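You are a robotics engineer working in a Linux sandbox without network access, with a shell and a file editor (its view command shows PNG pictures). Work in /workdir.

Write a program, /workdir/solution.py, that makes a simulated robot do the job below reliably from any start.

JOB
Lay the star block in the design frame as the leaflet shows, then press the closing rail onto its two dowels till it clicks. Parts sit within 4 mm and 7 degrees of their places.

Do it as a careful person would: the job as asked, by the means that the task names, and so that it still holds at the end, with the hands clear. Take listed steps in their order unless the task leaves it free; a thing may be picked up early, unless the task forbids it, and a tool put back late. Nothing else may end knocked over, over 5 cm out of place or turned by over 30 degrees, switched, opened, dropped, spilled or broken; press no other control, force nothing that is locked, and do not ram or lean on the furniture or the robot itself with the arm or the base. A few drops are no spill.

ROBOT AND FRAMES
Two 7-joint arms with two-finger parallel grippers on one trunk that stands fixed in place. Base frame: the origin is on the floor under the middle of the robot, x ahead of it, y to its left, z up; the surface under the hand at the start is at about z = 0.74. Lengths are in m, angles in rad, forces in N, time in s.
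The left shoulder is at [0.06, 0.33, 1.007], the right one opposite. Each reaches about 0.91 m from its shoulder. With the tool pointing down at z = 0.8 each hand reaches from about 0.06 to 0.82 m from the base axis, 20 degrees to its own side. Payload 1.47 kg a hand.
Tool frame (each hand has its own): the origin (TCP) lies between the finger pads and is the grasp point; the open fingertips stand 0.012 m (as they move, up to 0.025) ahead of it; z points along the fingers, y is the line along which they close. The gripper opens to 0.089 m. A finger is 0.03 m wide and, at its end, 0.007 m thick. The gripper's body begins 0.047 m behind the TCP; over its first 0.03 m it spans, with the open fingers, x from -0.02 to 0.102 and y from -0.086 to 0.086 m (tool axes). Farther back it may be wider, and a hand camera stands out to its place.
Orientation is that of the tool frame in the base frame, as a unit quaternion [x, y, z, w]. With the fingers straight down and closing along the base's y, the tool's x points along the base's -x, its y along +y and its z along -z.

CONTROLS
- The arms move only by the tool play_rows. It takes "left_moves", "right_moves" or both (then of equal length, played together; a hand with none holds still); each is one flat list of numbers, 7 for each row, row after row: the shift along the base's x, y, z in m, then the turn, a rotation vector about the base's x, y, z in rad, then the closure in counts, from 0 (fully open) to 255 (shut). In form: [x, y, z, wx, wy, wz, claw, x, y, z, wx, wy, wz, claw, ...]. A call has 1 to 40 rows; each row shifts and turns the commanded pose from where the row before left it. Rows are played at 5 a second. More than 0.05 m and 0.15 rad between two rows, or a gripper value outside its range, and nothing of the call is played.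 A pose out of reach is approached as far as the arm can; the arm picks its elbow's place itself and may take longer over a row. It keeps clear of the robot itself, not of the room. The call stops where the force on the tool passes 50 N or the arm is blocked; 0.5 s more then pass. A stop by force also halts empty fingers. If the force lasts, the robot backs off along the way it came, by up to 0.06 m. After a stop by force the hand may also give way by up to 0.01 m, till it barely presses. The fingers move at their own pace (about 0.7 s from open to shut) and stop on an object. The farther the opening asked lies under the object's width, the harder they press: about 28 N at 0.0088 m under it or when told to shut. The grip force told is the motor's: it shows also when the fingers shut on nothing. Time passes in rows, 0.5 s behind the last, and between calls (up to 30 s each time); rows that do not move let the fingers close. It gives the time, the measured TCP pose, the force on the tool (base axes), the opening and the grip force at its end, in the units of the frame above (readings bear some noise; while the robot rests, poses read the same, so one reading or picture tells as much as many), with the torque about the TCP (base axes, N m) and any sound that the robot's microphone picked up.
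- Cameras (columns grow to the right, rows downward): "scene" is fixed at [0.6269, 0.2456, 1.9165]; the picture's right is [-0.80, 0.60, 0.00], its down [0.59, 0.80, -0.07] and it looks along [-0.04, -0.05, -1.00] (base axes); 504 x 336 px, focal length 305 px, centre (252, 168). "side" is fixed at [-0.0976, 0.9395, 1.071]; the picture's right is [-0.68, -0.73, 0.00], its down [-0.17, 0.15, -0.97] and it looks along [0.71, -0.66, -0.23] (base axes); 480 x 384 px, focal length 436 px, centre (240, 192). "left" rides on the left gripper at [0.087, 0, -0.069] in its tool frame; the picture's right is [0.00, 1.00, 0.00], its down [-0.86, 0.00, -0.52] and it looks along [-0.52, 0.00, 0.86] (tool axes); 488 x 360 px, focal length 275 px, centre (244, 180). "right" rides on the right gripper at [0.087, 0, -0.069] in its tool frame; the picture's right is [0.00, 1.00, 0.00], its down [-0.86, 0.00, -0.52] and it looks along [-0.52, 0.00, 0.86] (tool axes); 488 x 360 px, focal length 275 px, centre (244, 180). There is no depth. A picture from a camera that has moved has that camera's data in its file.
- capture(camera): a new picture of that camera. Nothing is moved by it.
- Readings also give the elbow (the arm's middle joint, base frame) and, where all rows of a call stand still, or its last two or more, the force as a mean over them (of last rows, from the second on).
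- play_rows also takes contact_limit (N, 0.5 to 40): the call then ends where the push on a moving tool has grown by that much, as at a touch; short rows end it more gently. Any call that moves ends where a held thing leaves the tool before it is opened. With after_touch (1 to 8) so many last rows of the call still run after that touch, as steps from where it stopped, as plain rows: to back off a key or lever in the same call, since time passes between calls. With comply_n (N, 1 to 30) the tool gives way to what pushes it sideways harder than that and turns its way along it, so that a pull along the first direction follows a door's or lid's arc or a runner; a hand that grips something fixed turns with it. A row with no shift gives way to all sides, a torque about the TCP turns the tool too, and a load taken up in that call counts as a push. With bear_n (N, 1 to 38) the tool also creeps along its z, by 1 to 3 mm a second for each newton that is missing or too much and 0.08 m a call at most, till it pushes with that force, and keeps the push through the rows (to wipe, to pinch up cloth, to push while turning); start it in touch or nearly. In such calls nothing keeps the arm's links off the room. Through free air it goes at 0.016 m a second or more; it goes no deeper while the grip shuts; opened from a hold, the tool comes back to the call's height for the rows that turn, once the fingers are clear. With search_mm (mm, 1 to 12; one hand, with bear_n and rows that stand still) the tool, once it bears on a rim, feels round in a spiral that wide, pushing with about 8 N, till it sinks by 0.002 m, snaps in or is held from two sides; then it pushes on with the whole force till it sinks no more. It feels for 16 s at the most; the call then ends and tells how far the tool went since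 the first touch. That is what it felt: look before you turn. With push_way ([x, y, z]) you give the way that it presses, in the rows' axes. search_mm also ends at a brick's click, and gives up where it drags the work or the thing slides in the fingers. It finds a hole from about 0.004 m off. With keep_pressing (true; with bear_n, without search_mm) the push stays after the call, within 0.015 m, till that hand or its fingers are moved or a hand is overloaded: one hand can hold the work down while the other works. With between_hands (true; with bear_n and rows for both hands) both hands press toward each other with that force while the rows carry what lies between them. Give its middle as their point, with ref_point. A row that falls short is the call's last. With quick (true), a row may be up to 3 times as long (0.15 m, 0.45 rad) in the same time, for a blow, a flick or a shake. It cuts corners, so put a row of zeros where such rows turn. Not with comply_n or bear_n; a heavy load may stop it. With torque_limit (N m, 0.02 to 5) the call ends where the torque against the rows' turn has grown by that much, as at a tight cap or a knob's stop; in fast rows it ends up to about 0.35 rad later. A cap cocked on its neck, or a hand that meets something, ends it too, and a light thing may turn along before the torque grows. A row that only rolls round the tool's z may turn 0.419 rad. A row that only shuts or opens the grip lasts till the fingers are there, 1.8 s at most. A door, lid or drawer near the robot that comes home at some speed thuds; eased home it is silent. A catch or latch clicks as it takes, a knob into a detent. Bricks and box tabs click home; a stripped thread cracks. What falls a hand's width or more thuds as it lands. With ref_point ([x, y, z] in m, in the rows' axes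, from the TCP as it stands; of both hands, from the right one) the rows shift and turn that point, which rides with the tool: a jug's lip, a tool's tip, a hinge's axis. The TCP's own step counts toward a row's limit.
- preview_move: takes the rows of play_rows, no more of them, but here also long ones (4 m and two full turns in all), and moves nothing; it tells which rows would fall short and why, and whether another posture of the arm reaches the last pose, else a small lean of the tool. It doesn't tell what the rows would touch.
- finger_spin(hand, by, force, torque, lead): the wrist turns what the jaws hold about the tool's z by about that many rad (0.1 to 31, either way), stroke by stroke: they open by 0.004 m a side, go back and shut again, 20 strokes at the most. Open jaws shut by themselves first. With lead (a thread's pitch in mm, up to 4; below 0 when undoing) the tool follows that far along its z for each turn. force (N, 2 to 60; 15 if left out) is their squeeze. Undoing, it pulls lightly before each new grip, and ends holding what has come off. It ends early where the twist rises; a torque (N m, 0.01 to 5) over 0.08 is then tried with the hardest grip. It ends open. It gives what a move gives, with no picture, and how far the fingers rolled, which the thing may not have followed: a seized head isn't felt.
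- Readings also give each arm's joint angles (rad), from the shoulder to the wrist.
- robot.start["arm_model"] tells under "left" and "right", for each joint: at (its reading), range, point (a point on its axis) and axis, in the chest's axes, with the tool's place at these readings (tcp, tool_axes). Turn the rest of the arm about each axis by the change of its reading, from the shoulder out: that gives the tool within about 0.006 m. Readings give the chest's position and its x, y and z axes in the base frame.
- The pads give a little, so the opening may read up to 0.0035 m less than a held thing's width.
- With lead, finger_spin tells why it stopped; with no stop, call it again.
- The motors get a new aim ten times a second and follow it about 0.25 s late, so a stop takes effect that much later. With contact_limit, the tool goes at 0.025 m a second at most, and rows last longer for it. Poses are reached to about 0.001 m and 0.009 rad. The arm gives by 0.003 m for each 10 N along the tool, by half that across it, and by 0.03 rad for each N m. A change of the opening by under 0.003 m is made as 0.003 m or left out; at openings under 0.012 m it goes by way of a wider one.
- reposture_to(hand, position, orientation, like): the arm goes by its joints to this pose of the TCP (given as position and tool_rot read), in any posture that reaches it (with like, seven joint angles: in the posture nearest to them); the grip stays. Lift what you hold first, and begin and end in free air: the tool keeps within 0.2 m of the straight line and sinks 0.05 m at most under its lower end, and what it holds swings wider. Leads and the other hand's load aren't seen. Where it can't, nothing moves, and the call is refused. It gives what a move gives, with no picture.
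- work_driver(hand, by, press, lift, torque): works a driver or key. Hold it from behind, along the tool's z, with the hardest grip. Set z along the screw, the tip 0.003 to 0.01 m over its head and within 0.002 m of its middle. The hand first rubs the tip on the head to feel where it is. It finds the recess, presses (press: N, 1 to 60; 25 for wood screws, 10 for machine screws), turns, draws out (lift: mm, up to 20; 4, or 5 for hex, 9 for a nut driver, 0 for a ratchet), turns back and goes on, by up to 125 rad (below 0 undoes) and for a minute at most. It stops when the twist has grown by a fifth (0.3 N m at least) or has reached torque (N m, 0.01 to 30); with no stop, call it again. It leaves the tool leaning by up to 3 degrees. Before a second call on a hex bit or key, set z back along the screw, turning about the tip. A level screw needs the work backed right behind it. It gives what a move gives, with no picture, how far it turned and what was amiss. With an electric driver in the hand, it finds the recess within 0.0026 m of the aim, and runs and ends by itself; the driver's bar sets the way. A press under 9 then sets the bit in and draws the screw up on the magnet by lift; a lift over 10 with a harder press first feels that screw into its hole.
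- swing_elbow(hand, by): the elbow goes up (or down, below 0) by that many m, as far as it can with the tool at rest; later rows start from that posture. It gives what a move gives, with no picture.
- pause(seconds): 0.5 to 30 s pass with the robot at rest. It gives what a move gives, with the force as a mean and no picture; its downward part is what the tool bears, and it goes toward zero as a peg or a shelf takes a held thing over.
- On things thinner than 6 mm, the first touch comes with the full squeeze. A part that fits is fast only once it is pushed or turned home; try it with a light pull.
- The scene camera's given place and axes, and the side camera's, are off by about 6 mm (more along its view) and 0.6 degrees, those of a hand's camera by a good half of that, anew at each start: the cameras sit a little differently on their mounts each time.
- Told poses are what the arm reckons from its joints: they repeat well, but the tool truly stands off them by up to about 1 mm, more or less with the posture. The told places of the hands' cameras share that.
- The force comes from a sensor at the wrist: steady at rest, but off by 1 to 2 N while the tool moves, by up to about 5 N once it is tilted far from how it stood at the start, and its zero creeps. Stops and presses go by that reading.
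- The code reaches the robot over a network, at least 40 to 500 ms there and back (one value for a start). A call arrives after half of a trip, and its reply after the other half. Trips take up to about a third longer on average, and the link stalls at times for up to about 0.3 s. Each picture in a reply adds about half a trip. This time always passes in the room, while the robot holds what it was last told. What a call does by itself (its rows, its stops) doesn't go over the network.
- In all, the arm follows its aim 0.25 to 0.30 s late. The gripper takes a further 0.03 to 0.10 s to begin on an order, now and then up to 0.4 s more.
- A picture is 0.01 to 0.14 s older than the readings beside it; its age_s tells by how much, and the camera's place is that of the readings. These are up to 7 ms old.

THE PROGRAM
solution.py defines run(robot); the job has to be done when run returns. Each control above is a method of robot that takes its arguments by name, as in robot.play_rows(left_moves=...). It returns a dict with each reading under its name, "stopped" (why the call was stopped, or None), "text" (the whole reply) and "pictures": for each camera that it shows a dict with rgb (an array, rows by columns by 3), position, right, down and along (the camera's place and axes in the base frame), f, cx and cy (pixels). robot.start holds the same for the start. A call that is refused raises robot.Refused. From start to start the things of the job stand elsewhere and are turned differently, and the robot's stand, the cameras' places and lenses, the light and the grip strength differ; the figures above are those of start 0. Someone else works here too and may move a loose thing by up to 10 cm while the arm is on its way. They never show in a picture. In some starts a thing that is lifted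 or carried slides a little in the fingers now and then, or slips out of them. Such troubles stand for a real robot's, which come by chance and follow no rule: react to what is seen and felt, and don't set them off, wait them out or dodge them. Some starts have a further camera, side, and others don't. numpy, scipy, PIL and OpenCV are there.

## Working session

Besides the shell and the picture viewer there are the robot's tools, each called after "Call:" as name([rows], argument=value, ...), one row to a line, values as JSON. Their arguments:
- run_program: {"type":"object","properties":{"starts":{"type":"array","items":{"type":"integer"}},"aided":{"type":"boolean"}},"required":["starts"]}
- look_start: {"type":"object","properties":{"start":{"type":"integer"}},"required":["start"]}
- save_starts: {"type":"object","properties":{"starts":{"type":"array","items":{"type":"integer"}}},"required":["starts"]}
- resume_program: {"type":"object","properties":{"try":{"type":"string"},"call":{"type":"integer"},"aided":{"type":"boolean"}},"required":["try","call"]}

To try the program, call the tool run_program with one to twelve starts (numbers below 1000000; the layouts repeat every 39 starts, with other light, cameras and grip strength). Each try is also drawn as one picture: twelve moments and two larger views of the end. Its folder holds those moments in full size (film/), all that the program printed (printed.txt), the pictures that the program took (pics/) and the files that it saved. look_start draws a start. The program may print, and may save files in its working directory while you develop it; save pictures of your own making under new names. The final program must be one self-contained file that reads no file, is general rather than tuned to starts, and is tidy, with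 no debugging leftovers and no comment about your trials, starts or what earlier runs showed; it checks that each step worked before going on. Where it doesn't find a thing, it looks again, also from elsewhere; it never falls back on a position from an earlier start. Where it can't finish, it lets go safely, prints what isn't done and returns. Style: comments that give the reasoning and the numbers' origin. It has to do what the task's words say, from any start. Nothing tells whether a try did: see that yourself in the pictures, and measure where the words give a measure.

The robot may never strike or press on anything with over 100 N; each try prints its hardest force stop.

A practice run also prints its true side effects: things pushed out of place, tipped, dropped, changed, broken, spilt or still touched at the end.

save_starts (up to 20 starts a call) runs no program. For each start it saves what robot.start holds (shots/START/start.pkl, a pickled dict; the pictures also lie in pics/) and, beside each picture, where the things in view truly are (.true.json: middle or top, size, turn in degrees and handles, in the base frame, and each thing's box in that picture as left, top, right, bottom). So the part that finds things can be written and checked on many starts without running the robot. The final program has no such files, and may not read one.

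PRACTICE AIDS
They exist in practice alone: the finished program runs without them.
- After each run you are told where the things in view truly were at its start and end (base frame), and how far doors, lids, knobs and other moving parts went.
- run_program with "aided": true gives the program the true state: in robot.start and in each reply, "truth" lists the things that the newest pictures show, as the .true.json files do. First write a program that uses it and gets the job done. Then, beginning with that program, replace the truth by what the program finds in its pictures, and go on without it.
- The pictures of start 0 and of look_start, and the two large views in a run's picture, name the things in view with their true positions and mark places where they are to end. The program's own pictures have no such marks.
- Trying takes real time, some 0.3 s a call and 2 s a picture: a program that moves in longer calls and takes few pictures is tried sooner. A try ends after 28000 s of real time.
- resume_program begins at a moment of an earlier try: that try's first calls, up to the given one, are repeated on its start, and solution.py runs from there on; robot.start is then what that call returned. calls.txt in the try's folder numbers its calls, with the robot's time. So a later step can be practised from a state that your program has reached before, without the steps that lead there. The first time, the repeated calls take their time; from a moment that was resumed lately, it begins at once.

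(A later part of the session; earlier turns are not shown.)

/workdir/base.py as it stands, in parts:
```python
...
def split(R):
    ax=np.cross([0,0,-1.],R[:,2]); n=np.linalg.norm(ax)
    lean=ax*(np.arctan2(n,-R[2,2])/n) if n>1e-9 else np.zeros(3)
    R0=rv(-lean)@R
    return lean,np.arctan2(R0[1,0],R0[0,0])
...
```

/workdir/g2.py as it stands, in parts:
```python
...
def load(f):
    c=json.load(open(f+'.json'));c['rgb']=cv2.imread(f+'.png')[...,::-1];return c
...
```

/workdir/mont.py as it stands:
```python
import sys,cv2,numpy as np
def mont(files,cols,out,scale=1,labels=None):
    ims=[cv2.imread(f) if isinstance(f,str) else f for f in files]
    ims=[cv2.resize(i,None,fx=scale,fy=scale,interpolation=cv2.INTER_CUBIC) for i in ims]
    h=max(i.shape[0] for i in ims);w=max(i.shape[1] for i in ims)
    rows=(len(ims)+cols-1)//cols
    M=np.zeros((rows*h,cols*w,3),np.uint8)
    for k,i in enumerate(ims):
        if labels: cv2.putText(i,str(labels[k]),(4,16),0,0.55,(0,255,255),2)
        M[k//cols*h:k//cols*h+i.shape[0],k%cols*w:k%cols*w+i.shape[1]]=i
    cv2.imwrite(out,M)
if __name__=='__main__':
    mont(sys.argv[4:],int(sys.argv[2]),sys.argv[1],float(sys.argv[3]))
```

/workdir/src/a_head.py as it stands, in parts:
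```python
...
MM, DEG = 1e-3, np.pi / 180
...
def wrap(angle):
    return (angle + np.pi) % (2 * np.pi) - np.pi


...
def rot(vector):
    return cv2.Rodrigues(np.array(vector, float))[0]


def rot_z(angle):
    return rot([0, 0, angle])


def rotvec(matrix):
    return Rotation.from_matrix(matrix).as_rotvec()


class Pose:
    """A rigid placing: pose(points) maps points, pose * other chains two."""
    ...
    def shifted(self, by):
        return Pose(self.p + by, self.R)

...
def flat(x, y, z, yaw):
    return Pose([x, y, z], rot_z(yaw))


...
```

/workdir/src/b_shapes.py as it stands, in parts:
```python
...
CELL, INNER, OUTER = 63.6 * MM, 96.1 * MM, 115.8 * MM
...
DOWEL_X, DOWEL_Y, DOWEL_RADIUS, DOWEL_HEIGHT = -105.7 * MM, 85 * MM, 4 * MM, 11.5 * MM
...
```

View /workdir/v/a.png

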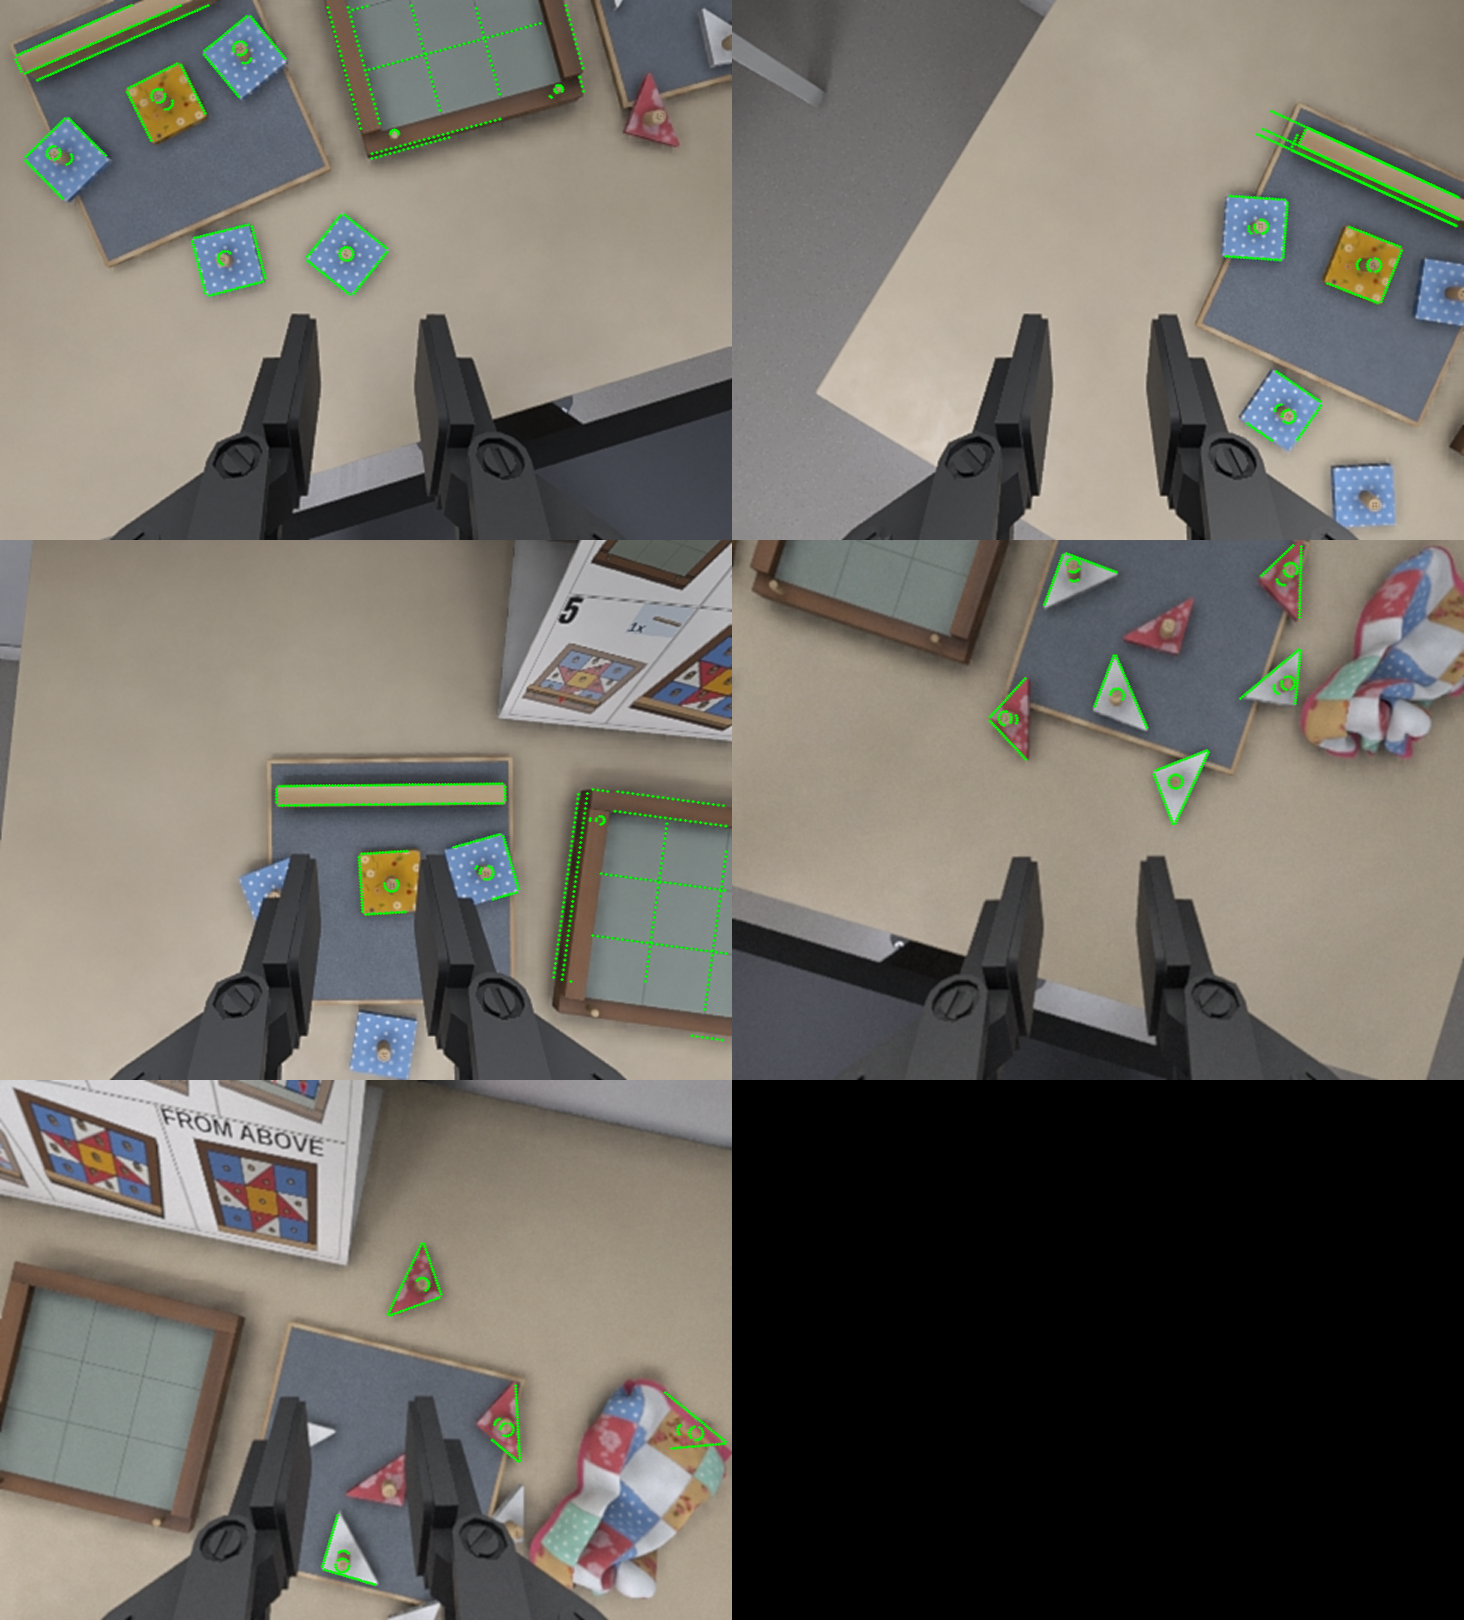

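```bash
cd /workdir && cat > src/arm1.py <<'EOF'
FLIP=np.diag([1.,-1,-1])
def tool_axes(heading,pitch=0.0): return rot_z(heading)@FLIP@rot([0,pitch,0])
class Arm:
    def __init__(s,robot,side):
        s.robot,s.side=robot,side;s.shoulder=np.array(robot.start['chest position'])+robot.start['arm_model'][side]['point'][0];s.claw=0;s.read(robot.start);s.aim=s.pose
    def read(s,r):
        s.r=r;s.pose=Pose(r[s.side+'_position'],Rotation.from_quat(r[s.side+'_tool_rot']).as_matrix());s.width=r[s.side+'_width'];s.force=np.array(r[s.side+'_ft_force']);s.q=r[s.side+'_joint angles'];return r
    def bearing(s,p): return np.arctan2(p[1]-s.shoulder[1],p[0]-s.shoulder[0])
    def twist(s,P): return wrap(P.yaw-s.bearing(P.p))
    def stretch(s,P):
        v=P([0,0,-.247])-s.shoulder;a=v@P.R[:,2];return np.hypot(a,np.sqrt(v@v-a*a)-.076)
    def path(s,a,b,ta):
        turn=s.twist(b)+s.bearing(b.p)-ta-s.bearing(a.p);rest=rotvec(rot_z(-turn)@b.R@a.R.T)
        n=int(max(np.linalg.norm(b.p-a.p)/.045,np.hypot(turn,np.linalg.norm(rest))/.14))+1
        return [Pose(a.p+t*(b.p-a.p),rot_z(t*turn)@rot(t*rest)@a.R) for t in np.arange(1,n+1)/n]
    def go(s,*goals,settle=2,**k):
        way=[s.aim];q=s.q[6]*(1 if s.side=='left' else -1);ta=q+wrap(s.twist(s.aim)-q)
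        for g in goals: way+=s.path(way[-1],g,ta);ta=s.twist(g)
        rows=[[*(b.p-a.p),*rotvec(b.R@a.R.T),s.claw] for a,b in zip(way,way[1:])]+[[0]*6+[s.claw]]*settle
        for i in range(0,len(rows),40): r=s.read(s.robot.play_rows(**{s.side+'_moves':[float(x) for row in rows[i:i+40] for x in row]},**k))
        e=s.pose.p-way[-1].p;s.aim=way[-1]
        if r['stopped'] or np.linalg.norm(e)>.003: s.aim=s.pose;print(s.side,'OFF',way[-1].p.round(3),(e*1e3).round(1),r['stopped'],[l for l in r['text'].split('\n') if 'reach' in l],round(s.stretch(way[-1]),3))
        return r
    def grip(s,c):
        s.claw=c;return s.go(settle=1)
EOF
cat > e.py <<'EOF'
import pickle,time
np.set_printoptions(suppress=True,precision=4,linewidth=200)
def run(robot):
    L,R=Arm(robot,'left'),Arm(robot,'right');shots=[];T={}
    def note(r):
        for t in r.get('truth') or []: T[(t['name'],tuple(t['centre']))]=t
    note(robot.start)
    def look(a,tag):
        r=robot.capture(camera=a.side);c=dict(r['pictures'][a.side]);c.update(tag=tag,side=a.side,width=a.width,tp=a.pose.p,tR=a.pose.R,truth=r['truth']);shots.append(c);return r['truth']
    def park(a):
        p=np.array([.33,np.sign(a.shoulder[1])*.56,1.05]);a.go(Pose(p,tool_axes(a.bearing(p))),settle=0)
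    def st(tag,a=L): print(tag,a.pose.p,'w',a.width,'F',a.force,'Tq',a.r[a.side+'_torque'],a.r['stopped'],[l for l in a.r['text'].split('\n') if 'ound' in l or 'click' in l])
    park(R)
    things=list(T.values())
    fr=[t for t in things if 'frame' in t['name']][0];F=flat(*fr['centre'][:2],.758,(fr['yaw']+90)*DEG)
    # fingertip by touch
    for c in (170,205):
        L.claw=c;g=Pose([.36,.1,.79],tool_axes(0));L.go(g);L.go(g.shifted([0,0,-.035]),contact_limit=3);st('touch');L.go(g)
    blues=sorted([t for t in things if 'blue' in t['name']],key=lambda t:t['centre'][0])
    for t,pitch,cell in zip(blues,(0,40*DEG),((1,1),(0,1))):
        P=flat(*t['centre'][:2],t['foot_top_z'][0],wrap(t['yaw']*DEG*4)/4)
        Rg=tool_axes(0,pitch);corner=np.array([-.015*min(1,pitch/.7)*.8,0,.025]);low=.015*np.sin(pitch)+.025*np.cos(pitch)
        G=Pose([-(Rg@corner)[0],0,.006+.0035+low],Rg)
        g=P*G;L.claw=170;L.go(Pose([*L.aim.p[:2],.87],L.aim.R),g.shifted([0,0,.1]));look(L,'hover')
        L.go(g.shifted([0,0,.035]));look(L,'low');L.go(g,contact_limit=5);st('down');look(L,'down');L.grip(255);st('grip');look(L,'grip')
        L.go(g.shifted([0,0,.05]));st('lift');look(L,'lift')
        p=F*flat(cell[0]*CELL,cell[1]*CELL,0,0)*G
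        L.go(p.shifted([0,0,.032]));look(L,'over');L.go(p.shifted([0,0,.012]));look(L,'over2');L.go(p.shifted([0,0,-.004]),contact_limit=4);st('placed');look(L,'placed')
        L.grip(190);st('open');L.go(p.shifted([0,0,.04]));tr=look(L,'after');print([x for x in tr if 'blue' in x['name']],F([cell[0]*CELL,cell[1]*CELL,0]))
    t=[t for t in things if 'rail' in t['name']][0]
    P=flat(*t['centre'][:2],t['foot_top_z'][0],wrap(t['yaw']*DEG*2)/2)
    if P.yaw<0: P=P*flat(0,0,0,np.pi)
    G=Pose([0,0,.003+.025],tool_axes(0));g=P*G
    L.claw=140;L.go(Pose([*L.aim.p[:2],.87],L.aim.R),g.shifted([0,0,.1]));look(L,'rhover');L.go(g);L.grip(255);st('rgrip');L.go(g.shifted([0,0,.05]));look(L,'rlift')
    # show the underside
    L.go(Pose([.5,.05,1.0],rot([-50*DEG,0,0])@tool_axes(0)))
    Rm=rot([50*DEG,0,0])@tool_axes(np.pi/2,31*DEG);R.go(Pose([.5,-.22,.95],Rm));look(R,'under');park(R)
    p=F*flat(DOWEL_X,0,0,np.pi/2)*G
    L.go(p.shifted([0,0,.05]));look(L,'rover');L.go(p.shifted([0,0,.016]));look(L,'rover2');st('r16')
    for z in (12,10,8,6,5,4,3,2,1,0,-1,-2,-3,-4,-5,-6,-7,-8,-9,-10):
        L.go(p.shifted([0,0,z*MM]),settle=3) if 0 else None
        L.read(robot.play_rows(left_moves=[0,0,float(p.p[2]+z*MM-L.aim.p[2]),0,0,0,255]+[0,0,0,0,0,0,255]*2));L.aim=p.shifted([0,0,z*MM]);st('z%d %.1f'%(z,(L.pose.p[2]-p.p[2])*1e3))
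        if L.r['stopped'] or L.force[2]>40: break
    print(L.r['text']);look(L,'pressed');L.aim=L.pose;L.grip(140);L.go(p.shifted([0,0,.08]));tr=look(L,'rafter');print([x for x in tr if 'rail' in x['name'] or 'frame' in x['name']])
    pickle.dump(shots,open('shots.pkl','wb'))
EOF
cat src/a_head.py src/b_shapes.py src/arm1.py e.py > solution.py
```

```text
(no output)
```

Call:
run_program(starts=[14], aided=true)

```text
start 14: the program ran to its end; ended at 114 s after 83 calls; force stops 0; side effects: none; picture: runs/008_start14/film.png
truly, at the start (base frame, m): design frame middle [0.645, 0.065, 0.755], turned -91.0 degrees; yellow square patch middle [0.646, 0.367, 0.759], turned -80.0 degrees; blue square patch middle [0.472, 0.356, 0.751], turned 177.0 degrees; red triangle patch middle [0.487, -0.125, 0.759], turned -122.0 degrees; white triangle patch middle [0.545, -0.221, 0.759], turned -95.0 degrees; blue square patch middle [0.441, 0.234, 0.751], turned 124.0 degrees; red triangle patch middle [0.628, -0.226, 0.759], turned 1.0 degrees; white triangle patch middle [0.609, -0.359, 0.759], turned 12.0 degrees; blue square patch middle [0.62, 0.483, 0.759], turned 27.0 degrees; red triangle patch middle [0.709, -0.355, 0.759], turned -120.0 degrees; white triangle patch middle [0.633, -0.141, 0.759], turned 176.0 degrees; blue square patch middle [0.668, 0.275, 0.759], turned -68.0 degrees; red triangle patch middle [0.832, -0.212, 0.752], turned 31.0 degrees; white triangle patch middle [0.468, -0.309, 0.758], turned -142.0 degrees; closing rail middle [0.735, 0.378, 0.756], turned -83.0 degrees; star block triangle parts board middle [0.629, -0.225, 0.744], turned -92.0 degrees
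truly, at the end (base frame, m): design frame middle [0.645, 0.065, 0.755], turned -91.0 degrees; yellow square patch middle [0.646, 0.367, 0.759], turned -80.0 degrees; blue square patch middle [0.646, 0.125, 0.774], turned -176.0 degrees; red triangle patch middle [0.487, -0.125, 0.759], turned -122.0 degrees; white triangle patch middle [0.545, -0.221, 0.759], turned -95.0 degrees; blue square patch middle [0.71, 0.127, 0.77], turned 88.0 degrees; red triangle patch middle [0.628, -0.226, 0.759], turned 1.0 degrees; white triangle patch middle [0.609, -0.359, 0.759], turned 12.0 degrees; blue square patch middle [0.62, 0.483, 0.759], turned 27.0 degrees; red triangle patch middle [0.709, -0.355, 0.759], turned -120.0 degrees; white triangle patch middle [0.633, -0.141, 0.759], turned 176.0 degrees; blue square patch middle [0.668, 0.275, 0.759], turned -68.0 degrees; red triangle patch middle [0.832, -0.212, 0.752], turned 31.0 degrees; white triangle patch middle [0.468, -0.309, 0.758], turned -142.0 degrees; closing rail middle [0.539, 0.068, 0.767], turned -91.0 degrees; star block triangle parts board middle [0.629, -0.225, 0.744], turned -92.0 degrees
 [ 3.5 -0.1  1.4] Tq [0.12, -0.12, -0.26] None []
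z3 3.6 [0.5384 0.0672 0.7896] w 0.02 F [ 3.8 -0.1  1.2] Tq [0.14, -0.08, -0.23] None []
z2 3.0 [0.5383 0.0673 0.789 ] w 0.02 F [3.5 0.5 1.8] Tq [-0.04, -0.04, -0.25] None []
z1 2.6 [0.5384 0.0674 0.7886] w 0.02 F [ 2.5 -0.1  2.5] Tq [-0.12, -0.04, -0.19] None []
z0 2.0 [0.5385 0.0673 0.788 ] w 0.02 F [1.8 1.5 4.4] Tq [-0.22, -0.04, -0.2] None []
z-1 2.0 [0.5385 0.0673 0.788 ] w 0.02 F [1.5 2.  5.3] Tq [-0.25, 0.01, -0.22] None []
z-2 1.7 [0.5385 0.0673 0.7877] w 0.02 F [0.5 2.3 6.7] Tq [-0.28, 0.0, -0.2] None []
z-3 1.6 [0.5385 0.0673 0.7876] w 0.02 F [-0.5  2.8  8.8] Tq [-0.26, 0.04, -0.2] None []
z-4 1.6 [0.5385 0.0673 0.7876] w 0.02 F [-1.3  3.4 11.1] Tq [-0.24, 0.08, -0.2] None []
z-5 1.6 [0.5385 0.0672 0.7876] w 0.02 F [-2.4  3.7 13.1] Tq [-0.21, 0.09, -0.2] None []
z-6 1.5 [0.5385 0.0672 0.7875] w 0.02 F [-3.6  4.1 15.2] Tq [-0.15, 0.05, -0.2] None []
z-7 0.5 [0.5385 0.0673 0.7865] w 0.02 F [-3.4  4.3 15.6] Tq [-0.08, 0.12, -0.18] None []
z-8 0.5 [0.5385 0.0673 0.7865] w 0.02 F [-4.1  4.5 17.3] Tq [-0.1, 0.16, -0.19] None []
z-9 0.4 [0.5385 0.0673 0.7864] w 0.02 F [-5.3  4.9 19.2] Tq [-0.03, 0.13, -0.18] None []
z-10 0.4 [0.5385 0.0673 0.7864] w 0.02 F [-6.1  5.2 21.2] Tq [-0.04, 0.16, -0.21] None []
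t: 110.4
left_position: [0.5385, 0.0673, 0.7864]
left_tool_rot: [0.714, 0.7, -0.003, 0.003]
left_ft_force: [-6.1, 5.2, 21.2]
left_mean force: [-6.13, 5.35, 21.2]
left_torque: [-0.04, 0.16, -0.21]
left_width: 0.02
left_grip_force: 27.7
left_joint angles: [0.956, 0.559, -0.497, 1.913, 0.384, 0.763, 1.792]
left_elbow: [0.193, 0.1859, 1.231]
right_position: [0.3294, -0.5609, 1.0507]
right_tool_rot: [0.938, -0.348, 0.001, -0.002]
right_ft_force: [-0.4, -0.1, -0.3]
right_mean force: [-0.31, -0.18, -0.35]
right_torque: [0.01, -0.05, 0.01]
right_width: 0.0888
right_grip_force: 0.1
right_joint angles: [-0.761, -0.421, 0.04, 2.21, 0.023, 1.354, -0.019]
right_elbow: [0.0088, -0.279, 1.2959]
left joints allow a turn about the tool's z of: [5.76, -1.571]
chest position: [-0.0006, 0.0001, 1.0071]
chest axes: [[1.0, 0.0, 0.0005], [0.0, 1.0, -0.0001], [-0.0005, 0.0001, 1.0]]
left OFF [0.539 0.067 0.866] [ -1.1  -0.3 -10.8] None [] 0.483
[{'name': 'design frame', 'centre': [0.645, 0.065, 0.755], 'size': [0.232, 0.232, 0.031], 'yaw': -91.0, 'tilt': 0, 'foot_top_z': [0.74, 0.771]}, {'name': 'closing rail', 'centre': [0.539, 0.068, 0.767], 'size': [0.232, 0.02, 0.016], 'yaw': -91.0, 'tilt': 0, 'foot_top_z': [0.759, 0.775]}]
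```

```bash
cd /workdir && head -32 runs/008_start14/printed.txt | cut -c1-420; cat runs/008_start14/calls.txt | tail -30 | cut -c1-150; python - <<'EOF'
import pickle,cv2
from mont import mont
S=pickle.load(open('runs/008_start14/shots.pkl','rb'))
I=[c for c in S if c['tag'] in('low','grip','over2','placed','after','rlift','under','rover2','pressed','rafter')]
mont([c['rgb'][...,::-1].copy() for c in I],4,'v/a.png',1,[c['tag'] for c in I])
EOF
```

```text
left OFF [0.36  0.1   0.755] [-1.   0.4  9.8] stopped in row 1 (left hand): the force on the tool changed by as much as was asked; the commanded pose now lies on the row's line, as far along as the tool got [] 0.302
touch [0.359  0.1004 0.7648] w 0.03 F [-0.5  0.7  1.4] Tq [-0.05, -0.02, 0.0] stopped in row 1 (left hand): the force on the tool changed by as much as was asked; the commanded pose now lies on the row's line, as far along as the tool got []
left OFF [0.36  0.1   0.755] [ 0.4 -0.1 10.1] stopped in row 1 (left hand): the force on the tool changed by as much as was asked; the commanded pose now lies on the row's line, as far along as the tool got [] 0.302
touch [0.3604 0.0999 0.7651] w 0.0166 F [0.  0.3 0.9] Tq [0.01, -0.02, 0.01] stopped in row 1 (left hand): the force on the tool changed by as much as was asked; the commanded pose now lies on the row's line, as far along as the tool got []
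down [0.4414 0.2346 0.7745] w 0.03 F [0.  0.  0.1] Tq [0.01, 0.0, 0.0] None []
grip [0.4414 0.2346 0.7746] w 0.0141 F [-0.1 -0.2 -0.1] Tq [0.03, -0.01, 0.0] None []
lift [0.441  0.2343 0.8245] w 0.0141 F [ 0.   0.  -0.1] Tq [0.0, -0.01, 0.0] None []
left OFF [0.71  0.127 0.788] [-0.1  0.2 10.8] stopped in row 1 (left hand): the force on the tool changed by as much as was asked; the commanded pose now lies on the row's line, as far along as the tool got [] 0.605
placed [0.7096 0.1277 0.7993] w 0.0141 F [-0.1 -0.2 -0.2] Tq [0.04, -0.03, 0.0] stopped in row 1 (left hand): the force on the tool changed by as much as was asked; the commanded pose now lies on the row's line, as far along as the tool got []
open [0.7101 0.1276 0.8005] w 0.0229 F [-0.2 -0.2 -0.1] Tq [0.02, -0.05, 0.0] None []
[{'name': 'blue square patch', 'centre': [0.472, 0.356, 0.751], 'size': [0.062, 0.062, 0.023], 'yaw': 177.0, 'tilt': 0, 'foot_top_z': [0.74, 0.763]}, {'name': 'blue square patch', 'centre': [0.71, 0.127, 0.771], 'size': [0.062, 0.062, 0.023], 'yaw': 88.0, 'tilt': 0, 'foot_top_z': [0.759, 0.782]}, {'name': 'blue square patch', 'centre': [0.62, 0.483, 0.759], 'size': [0.062, 0.062, 0.023], 'yaw': 27.0, 'tilt': 0, 'foot
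down [0.4654 0.3568 0.779 ] w 0.0296 F [ 0.2  0.4 -0.1] Tq [-0.12, -0.06, -0.08] None []
grip [0.4654 0.3568 0.779 ] w 0.0141 F [ 0.1  0.1 -0.3] Tq [-0.1, -0.09, -0.06] None []
lift [0.4653 0.3566 0.8288] w 0.0141 F [ 0.1  0.2 -0.3] Tq [-0.1, -0.06, -0.08] None []
left OFF [0.639 0.129 0.792] [ 1.   0.7 13. ] stopped in row 1 (left hand): the force on the tool changed by as much as was asked; the commanded pose now lies on the row's line, as far along as the tool got [] 0.409
placed [0.6402 0.1294 0.8053] w 0.0141 F [ 0.   0.2 -0.3] Tq [-0.11, -0.08, -0.07] stopped in row 1 (left hand): the force on the tool changed by as much as was asked; the commanded pose now lies on the row's line, as far along as the tool got []
open [0.6402 0.1293 0.8055] w 0.0229 F [ 0.  -0.2 -0.1] Tq [-0.06, -0.07, -0.03] None []
[{'name': 'blue square patch', 'centre': [0.647, 0.125, 0.774], 'size': [0.062, 0.062, 0.023], 'yaw': -176.0, 'tilt': 6, 'foot_top_z': [0.759, 0.789]}, {'name': 'blue square patch', 'centre': [0.71, 0.127, 0.77], 'size': [0.062, 0.062, 0.023], 'yaw': 88.0, 'tilt': 0, 'foot_top_z': [0.759, 0.782]}, {'name': 'blue square patch', 'centre': [0.62, 0.483, 0.759], 'size': [0.062, 0.062, 0.023], 'yaw': 27.0, 'tilt': 0, 'foo
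rgrip [0.7337 0.3774 0.7755] w 0.02 F [0.1 0.1 0.3] Tq [0.03, 0.03, 0.02] None []
r16 [0.5375 0.0673 0.8011] w 0.02 F [ 0.2  0.1 -0.5] Tq [-0.02, 0.01, 0.02] None []
z12 11.7 [0.5381 0.0671 0.7977] w 0.02 F [1.  0.3 0. ] Tq [-0.03, -0.05, 0.01] None []
z10 10.5 [0.5385 0.0672 0.7965] w 0.02 F [ 2.3 -0.7  2.1] Tq [0.21, -0.13, -0.23] None []
z8 9.8 [0.5384 0.067  0.7958] w 0.02 F [ 1.8 -0.6  4.3] Tq [0.36, -0.06, -0.16] None []
z6 6.0 [0.5384 0.0677 0.792 ] w 0.02 F [ 3.2 -0.2  0.6] Tq [0.09, -0.11, -0.26] None []
z5 5.8 [0.5384 0.0676 0.7918] w 0.02 F [3.6 0.4 1.2] Tq [0.11, -0.1, -0.26] None []
z4 4.8 [0.5384 0.0673 0.7908] w 0.02 F [ 3.5 -0.1  1.4] Tq [0.12, -0.12, -0.26] None []
z3 3.6 [0.5384 0.0672 0.7896] w 0.02 F [ 3.8 -0.1  1.2] Tq [0.14, -0.08, -0.23] None []
z2 3.0 [0.5383 0.0673 0.789 ] w 0.02 F [3.5 0.5 1.8] Tq [-0.04, -0.04, -0.25] None []
z1 2.6 [0.5384 0.0674 0.7886] w 0.02 F [ 2.5 -0.1  2.5] Tq [-0.12, -0.04, -0.19] None []
z0 2.0 [0.5385 0.0673 0.788 ] w 0.02 F [1.8 1.5 4.4] Tq [-0.22, -0.04, -0.2] None []
z-1 2.0 [0.5385 0.0673 0.788 ] w 0.02 F [1.5 2.  5.3] Tq [-0.25, 0.01, -0.22] None []
z-2 1.7 [0.5385 0.0673 0.7877] w 0.02 F [0.5 2.3 6.7] Tq [-0.28, 0.0, -0.2] None []
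54 73.9 s capture
55 78.8 s play_rows
56 82.5 s play_rows
57 82.7 s capture
58 84.1 s play_rows
59 84.2 s capture
60 85.6 s play_rows
61 86.9 s play_rows
62 88.2 s play_rows
63 89.5 s play_rows
64 90.8 s play_rows
65 92.1 s play_rows
66 93.4 s play_rows
67 94.7 s play_rows
68 96.0 s play_rows
69 97.3 s play_rows
70 98.6 s play_rows
71 100.0 s play_rows
72 101.2 s play_rows
73 102.5 s play_rows
74 103.9 s play_rows
75 105.2 s play_rows
76 106.5 s play_rows
77 107.8 s play_rows
78 109.1 s play_rows
79 110.4 s play_rows
80 110.5 s capture
81 112.5 s play_rows
82 114.0 s play_rows
83 114.2 s capture
```

View /workdir/v/a.png

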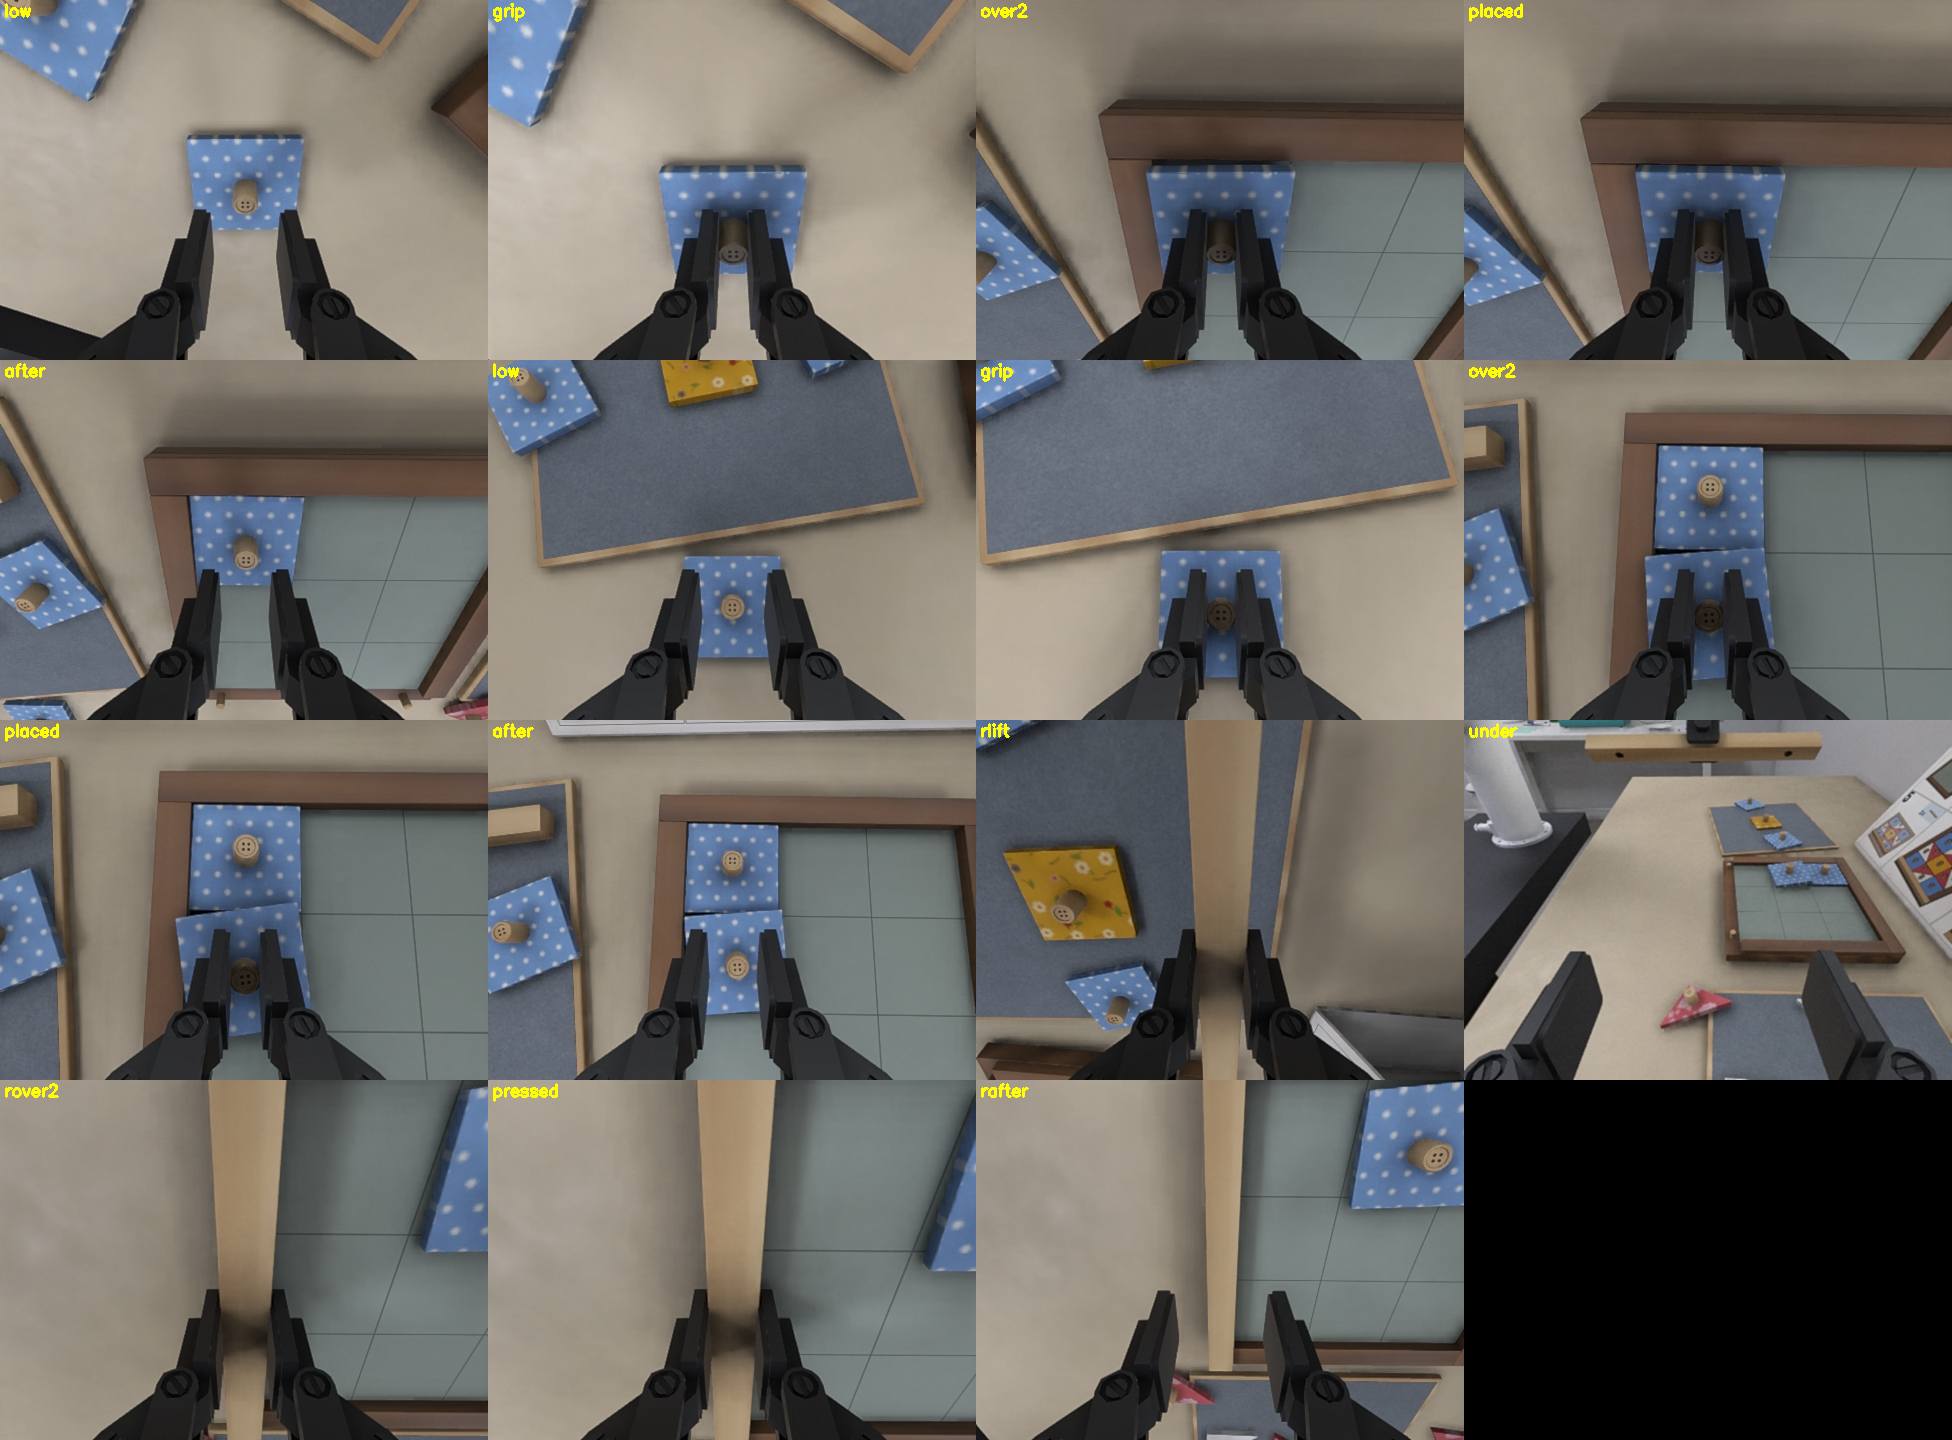

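```bash
cd /workdir && cat > e.py <<'EOF'
np.set_printoptions(suppress=True,precision=4,linewidth=200)
def run(robot):
    r=robot.start;print(list(r))
    seen=set(l.split(':')[0] for l in r['text'].split('\n'))
    for k in range(14):
        r=robot.play_rows(left_moves=[0,0,-.0015,0,0,0,255]+[0,0,0,0,0,0,255]*2)
        print(r['left_position'],r['left_ft_force'],r['left_width'],r['stopped'],[l for l in r['text'].split('\n') if not l.startswith(('left_','right_','chest','t:','left joints'))])
        if r['stopped']: break
    print([t for t in robot.capture(camera='left')['truth'] if 'rail' in t['name']])
EOF
cat src/a_head.py e.py > solution.py; ls runs/008_start14
```

```text
calls.txt
film
film.png
pics
printed.txt
shots.pkl
solution.py
```

Call:
resume_program(try="runs/008_start14", call=72, aided=true)

```text
start 14: the program ran to its end; ended at 120 s after 15 calls; force stops 0; side effects: st frame is still touched; st rail is still touched; picture: runs/009_start14/film.png
truly, at the start (base frame, m): design frame middle [0.645, 0.065, 0.755], turned -91.0 degrees; yellow square patch middle [0.646, 0.367, 0.759], turned -80.0 degrees; blue square patch middle [0.472, 0.356, 0.751], turned 177.0 degrees; red triangle patch middle [0.487, -0.125, 0.759], turned -122.0 degrees; white triangle patch middle [0.545, -0.221, 0.759], turned -95.0 degrees; blue square patch middle [0.441, 0.234, 0.751], turned 124.0 degrees; red triangle patch middle [0.628, -0.226, 0.759], turned 1.0 degrees; white triangle patch middle [0.609, -0.359, 0.759], turned 12.0 degrees; blue square patch middle [0.62, 0.483, 0.759], turned 27.0 degrees; red triangle patch middle [0.709, -0.355, 0.759], turned -120.0 degrees; white triangle patch middle [0.633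, -0.141, 0.759], turned 176.0 degrees; blue square patch middle [0.668, 0.275, 0.759], turned -68.0 degrees; red triangle patch middle [0.832, -0.212, 0.752], turned 31.0 degrees; white triangle patch middle [0.468, -0.309, 0.758], turned -142.0 degrees; closing rail middle [0.735, 0.378, 0.756], turned -83.0 degrees; star block triangle parts board middle [0.629, -0.225, 0.744], turned -92.0 degrees
truly, at the end (base frame, m): design frame middle [0.645, 0.065, 0.755], turned -91.0 degrees; yellow square patch middle [0.646, 0.367, 0.759], turned -80.0 degrees; blue square patch middle [0.646, 0.125, 0.774], turned -176.0 degrees; red triangle patch middle [0.487, -0.125, 0.759], turned -122.0 degrees; white triangle patch middle [0.545, -0.221, 0.759], turned -95.0 degrees; blue square patch middle [0.71, 0.127, 0.77], turned 88.0 degrees; red triangle patch middle [0.628, -0.226, 0.759], turned 1.0 degrees; white triangle patch middle [0.609, -0.359, 0.759], turned 12.0 degrees; blue square patch middle [0.62, 0.483, 0.759], turned 27.0 degrees; red triangle patch middle [0.709, -0.355, 0.759], turned -120.0 degrees; white triangle patch middle [0.633, -0.141, 0.759], turned 176.0 degrees; blue square patch middle [0.668, 0.275, 0.759], turned -68.0 degrees; red triangle patch middle [0.832, -0.212, 0.752], turned 31.0 degrees; white triangle patch middle [0.468, -0.309, 0.758], turned -142.0 degrees; closing rail middle [0.539, 0.068, 0.767], turned -91.0 degrees; star block triangle parts board middle [0.629, -0.225, 0.744], turned -92.0 degrees
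['stopped', 'text', 't', 'left_position', 'left_tool_rot', 'left_ft_force', 'left_mean force', 'left_torque', 'left_width', 'left_grip_force', 'left_joint angles', 'left_elbow', 'right_position', 'right_tool_rot', 'right_ft_force', 'right_mean force', 'right_torque', 'right_width', 'right_grip_force', 'right_joint angles', 'right_elbow', "left joints allow a turn about the tool's z of", 'chest position', 'chest axes', 'truth', 'pictures', 'arm_model']
[0.5387, 0.0675, 0.7877] [-1.3, 3.5, 11.1] 0.02 None []
[0.5387, 0.0674, 0.7876] [-3.4, 4.1, 15.0] 0.02 None []
[0.5384, 0.0673, 0.7867] [-3.7, 4.2, 15.8] 0.02 None ['heard: snap']
[0.5384, 0.0673, 0.7867] [-5.2, 4.9, 19.3] 0.02 None []
[0.5384, 0.0673, 0.7866] [-6.1, 5.4, 21.2] 0.02 None []
[0.5384, 0.0672, 0.7866] [-8.2, 6.3, 25.1] 0.02 None []
[0.5386, 0.0674, 0.7858] [-8.6, 6.0, 26.1] 0.02 None []
[0.5385, 0.0669, 0.7842] [-9.3, 5.2, 26.3] 0.02 None []
[0.5385, 0.0669, 0.7841] [-10.6, 5.7, 29.4] 0.02 None []
[0.5385, 0.0668, 0.7841] [-11.9, 6.2, 31.2] 0.02 None []
[0.5385, 0.0668, 0.784] [-13.8, 7.1, 35.3] 0.02 None []
[0.5385, 0.0668, 0.784] [-15.1, 7.7, 37.2] 0.02 None []
[0.5385, 0.0668, 0.784] [-17.1, 8.5, 41.2] 0.02 None []
[0.5385, 0.0668, 0.784] [-18.3, 9.0, 43.3] 0.02 None []
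[{'name': 'closing rail', 'centre': [0.539, 0.068, 0.767], 'size': [0.232, 0.02, 0.016], 'yaw': -91.0, 'tilt': 0, 'foot_top_z': [0.759, 0.775]}]
```

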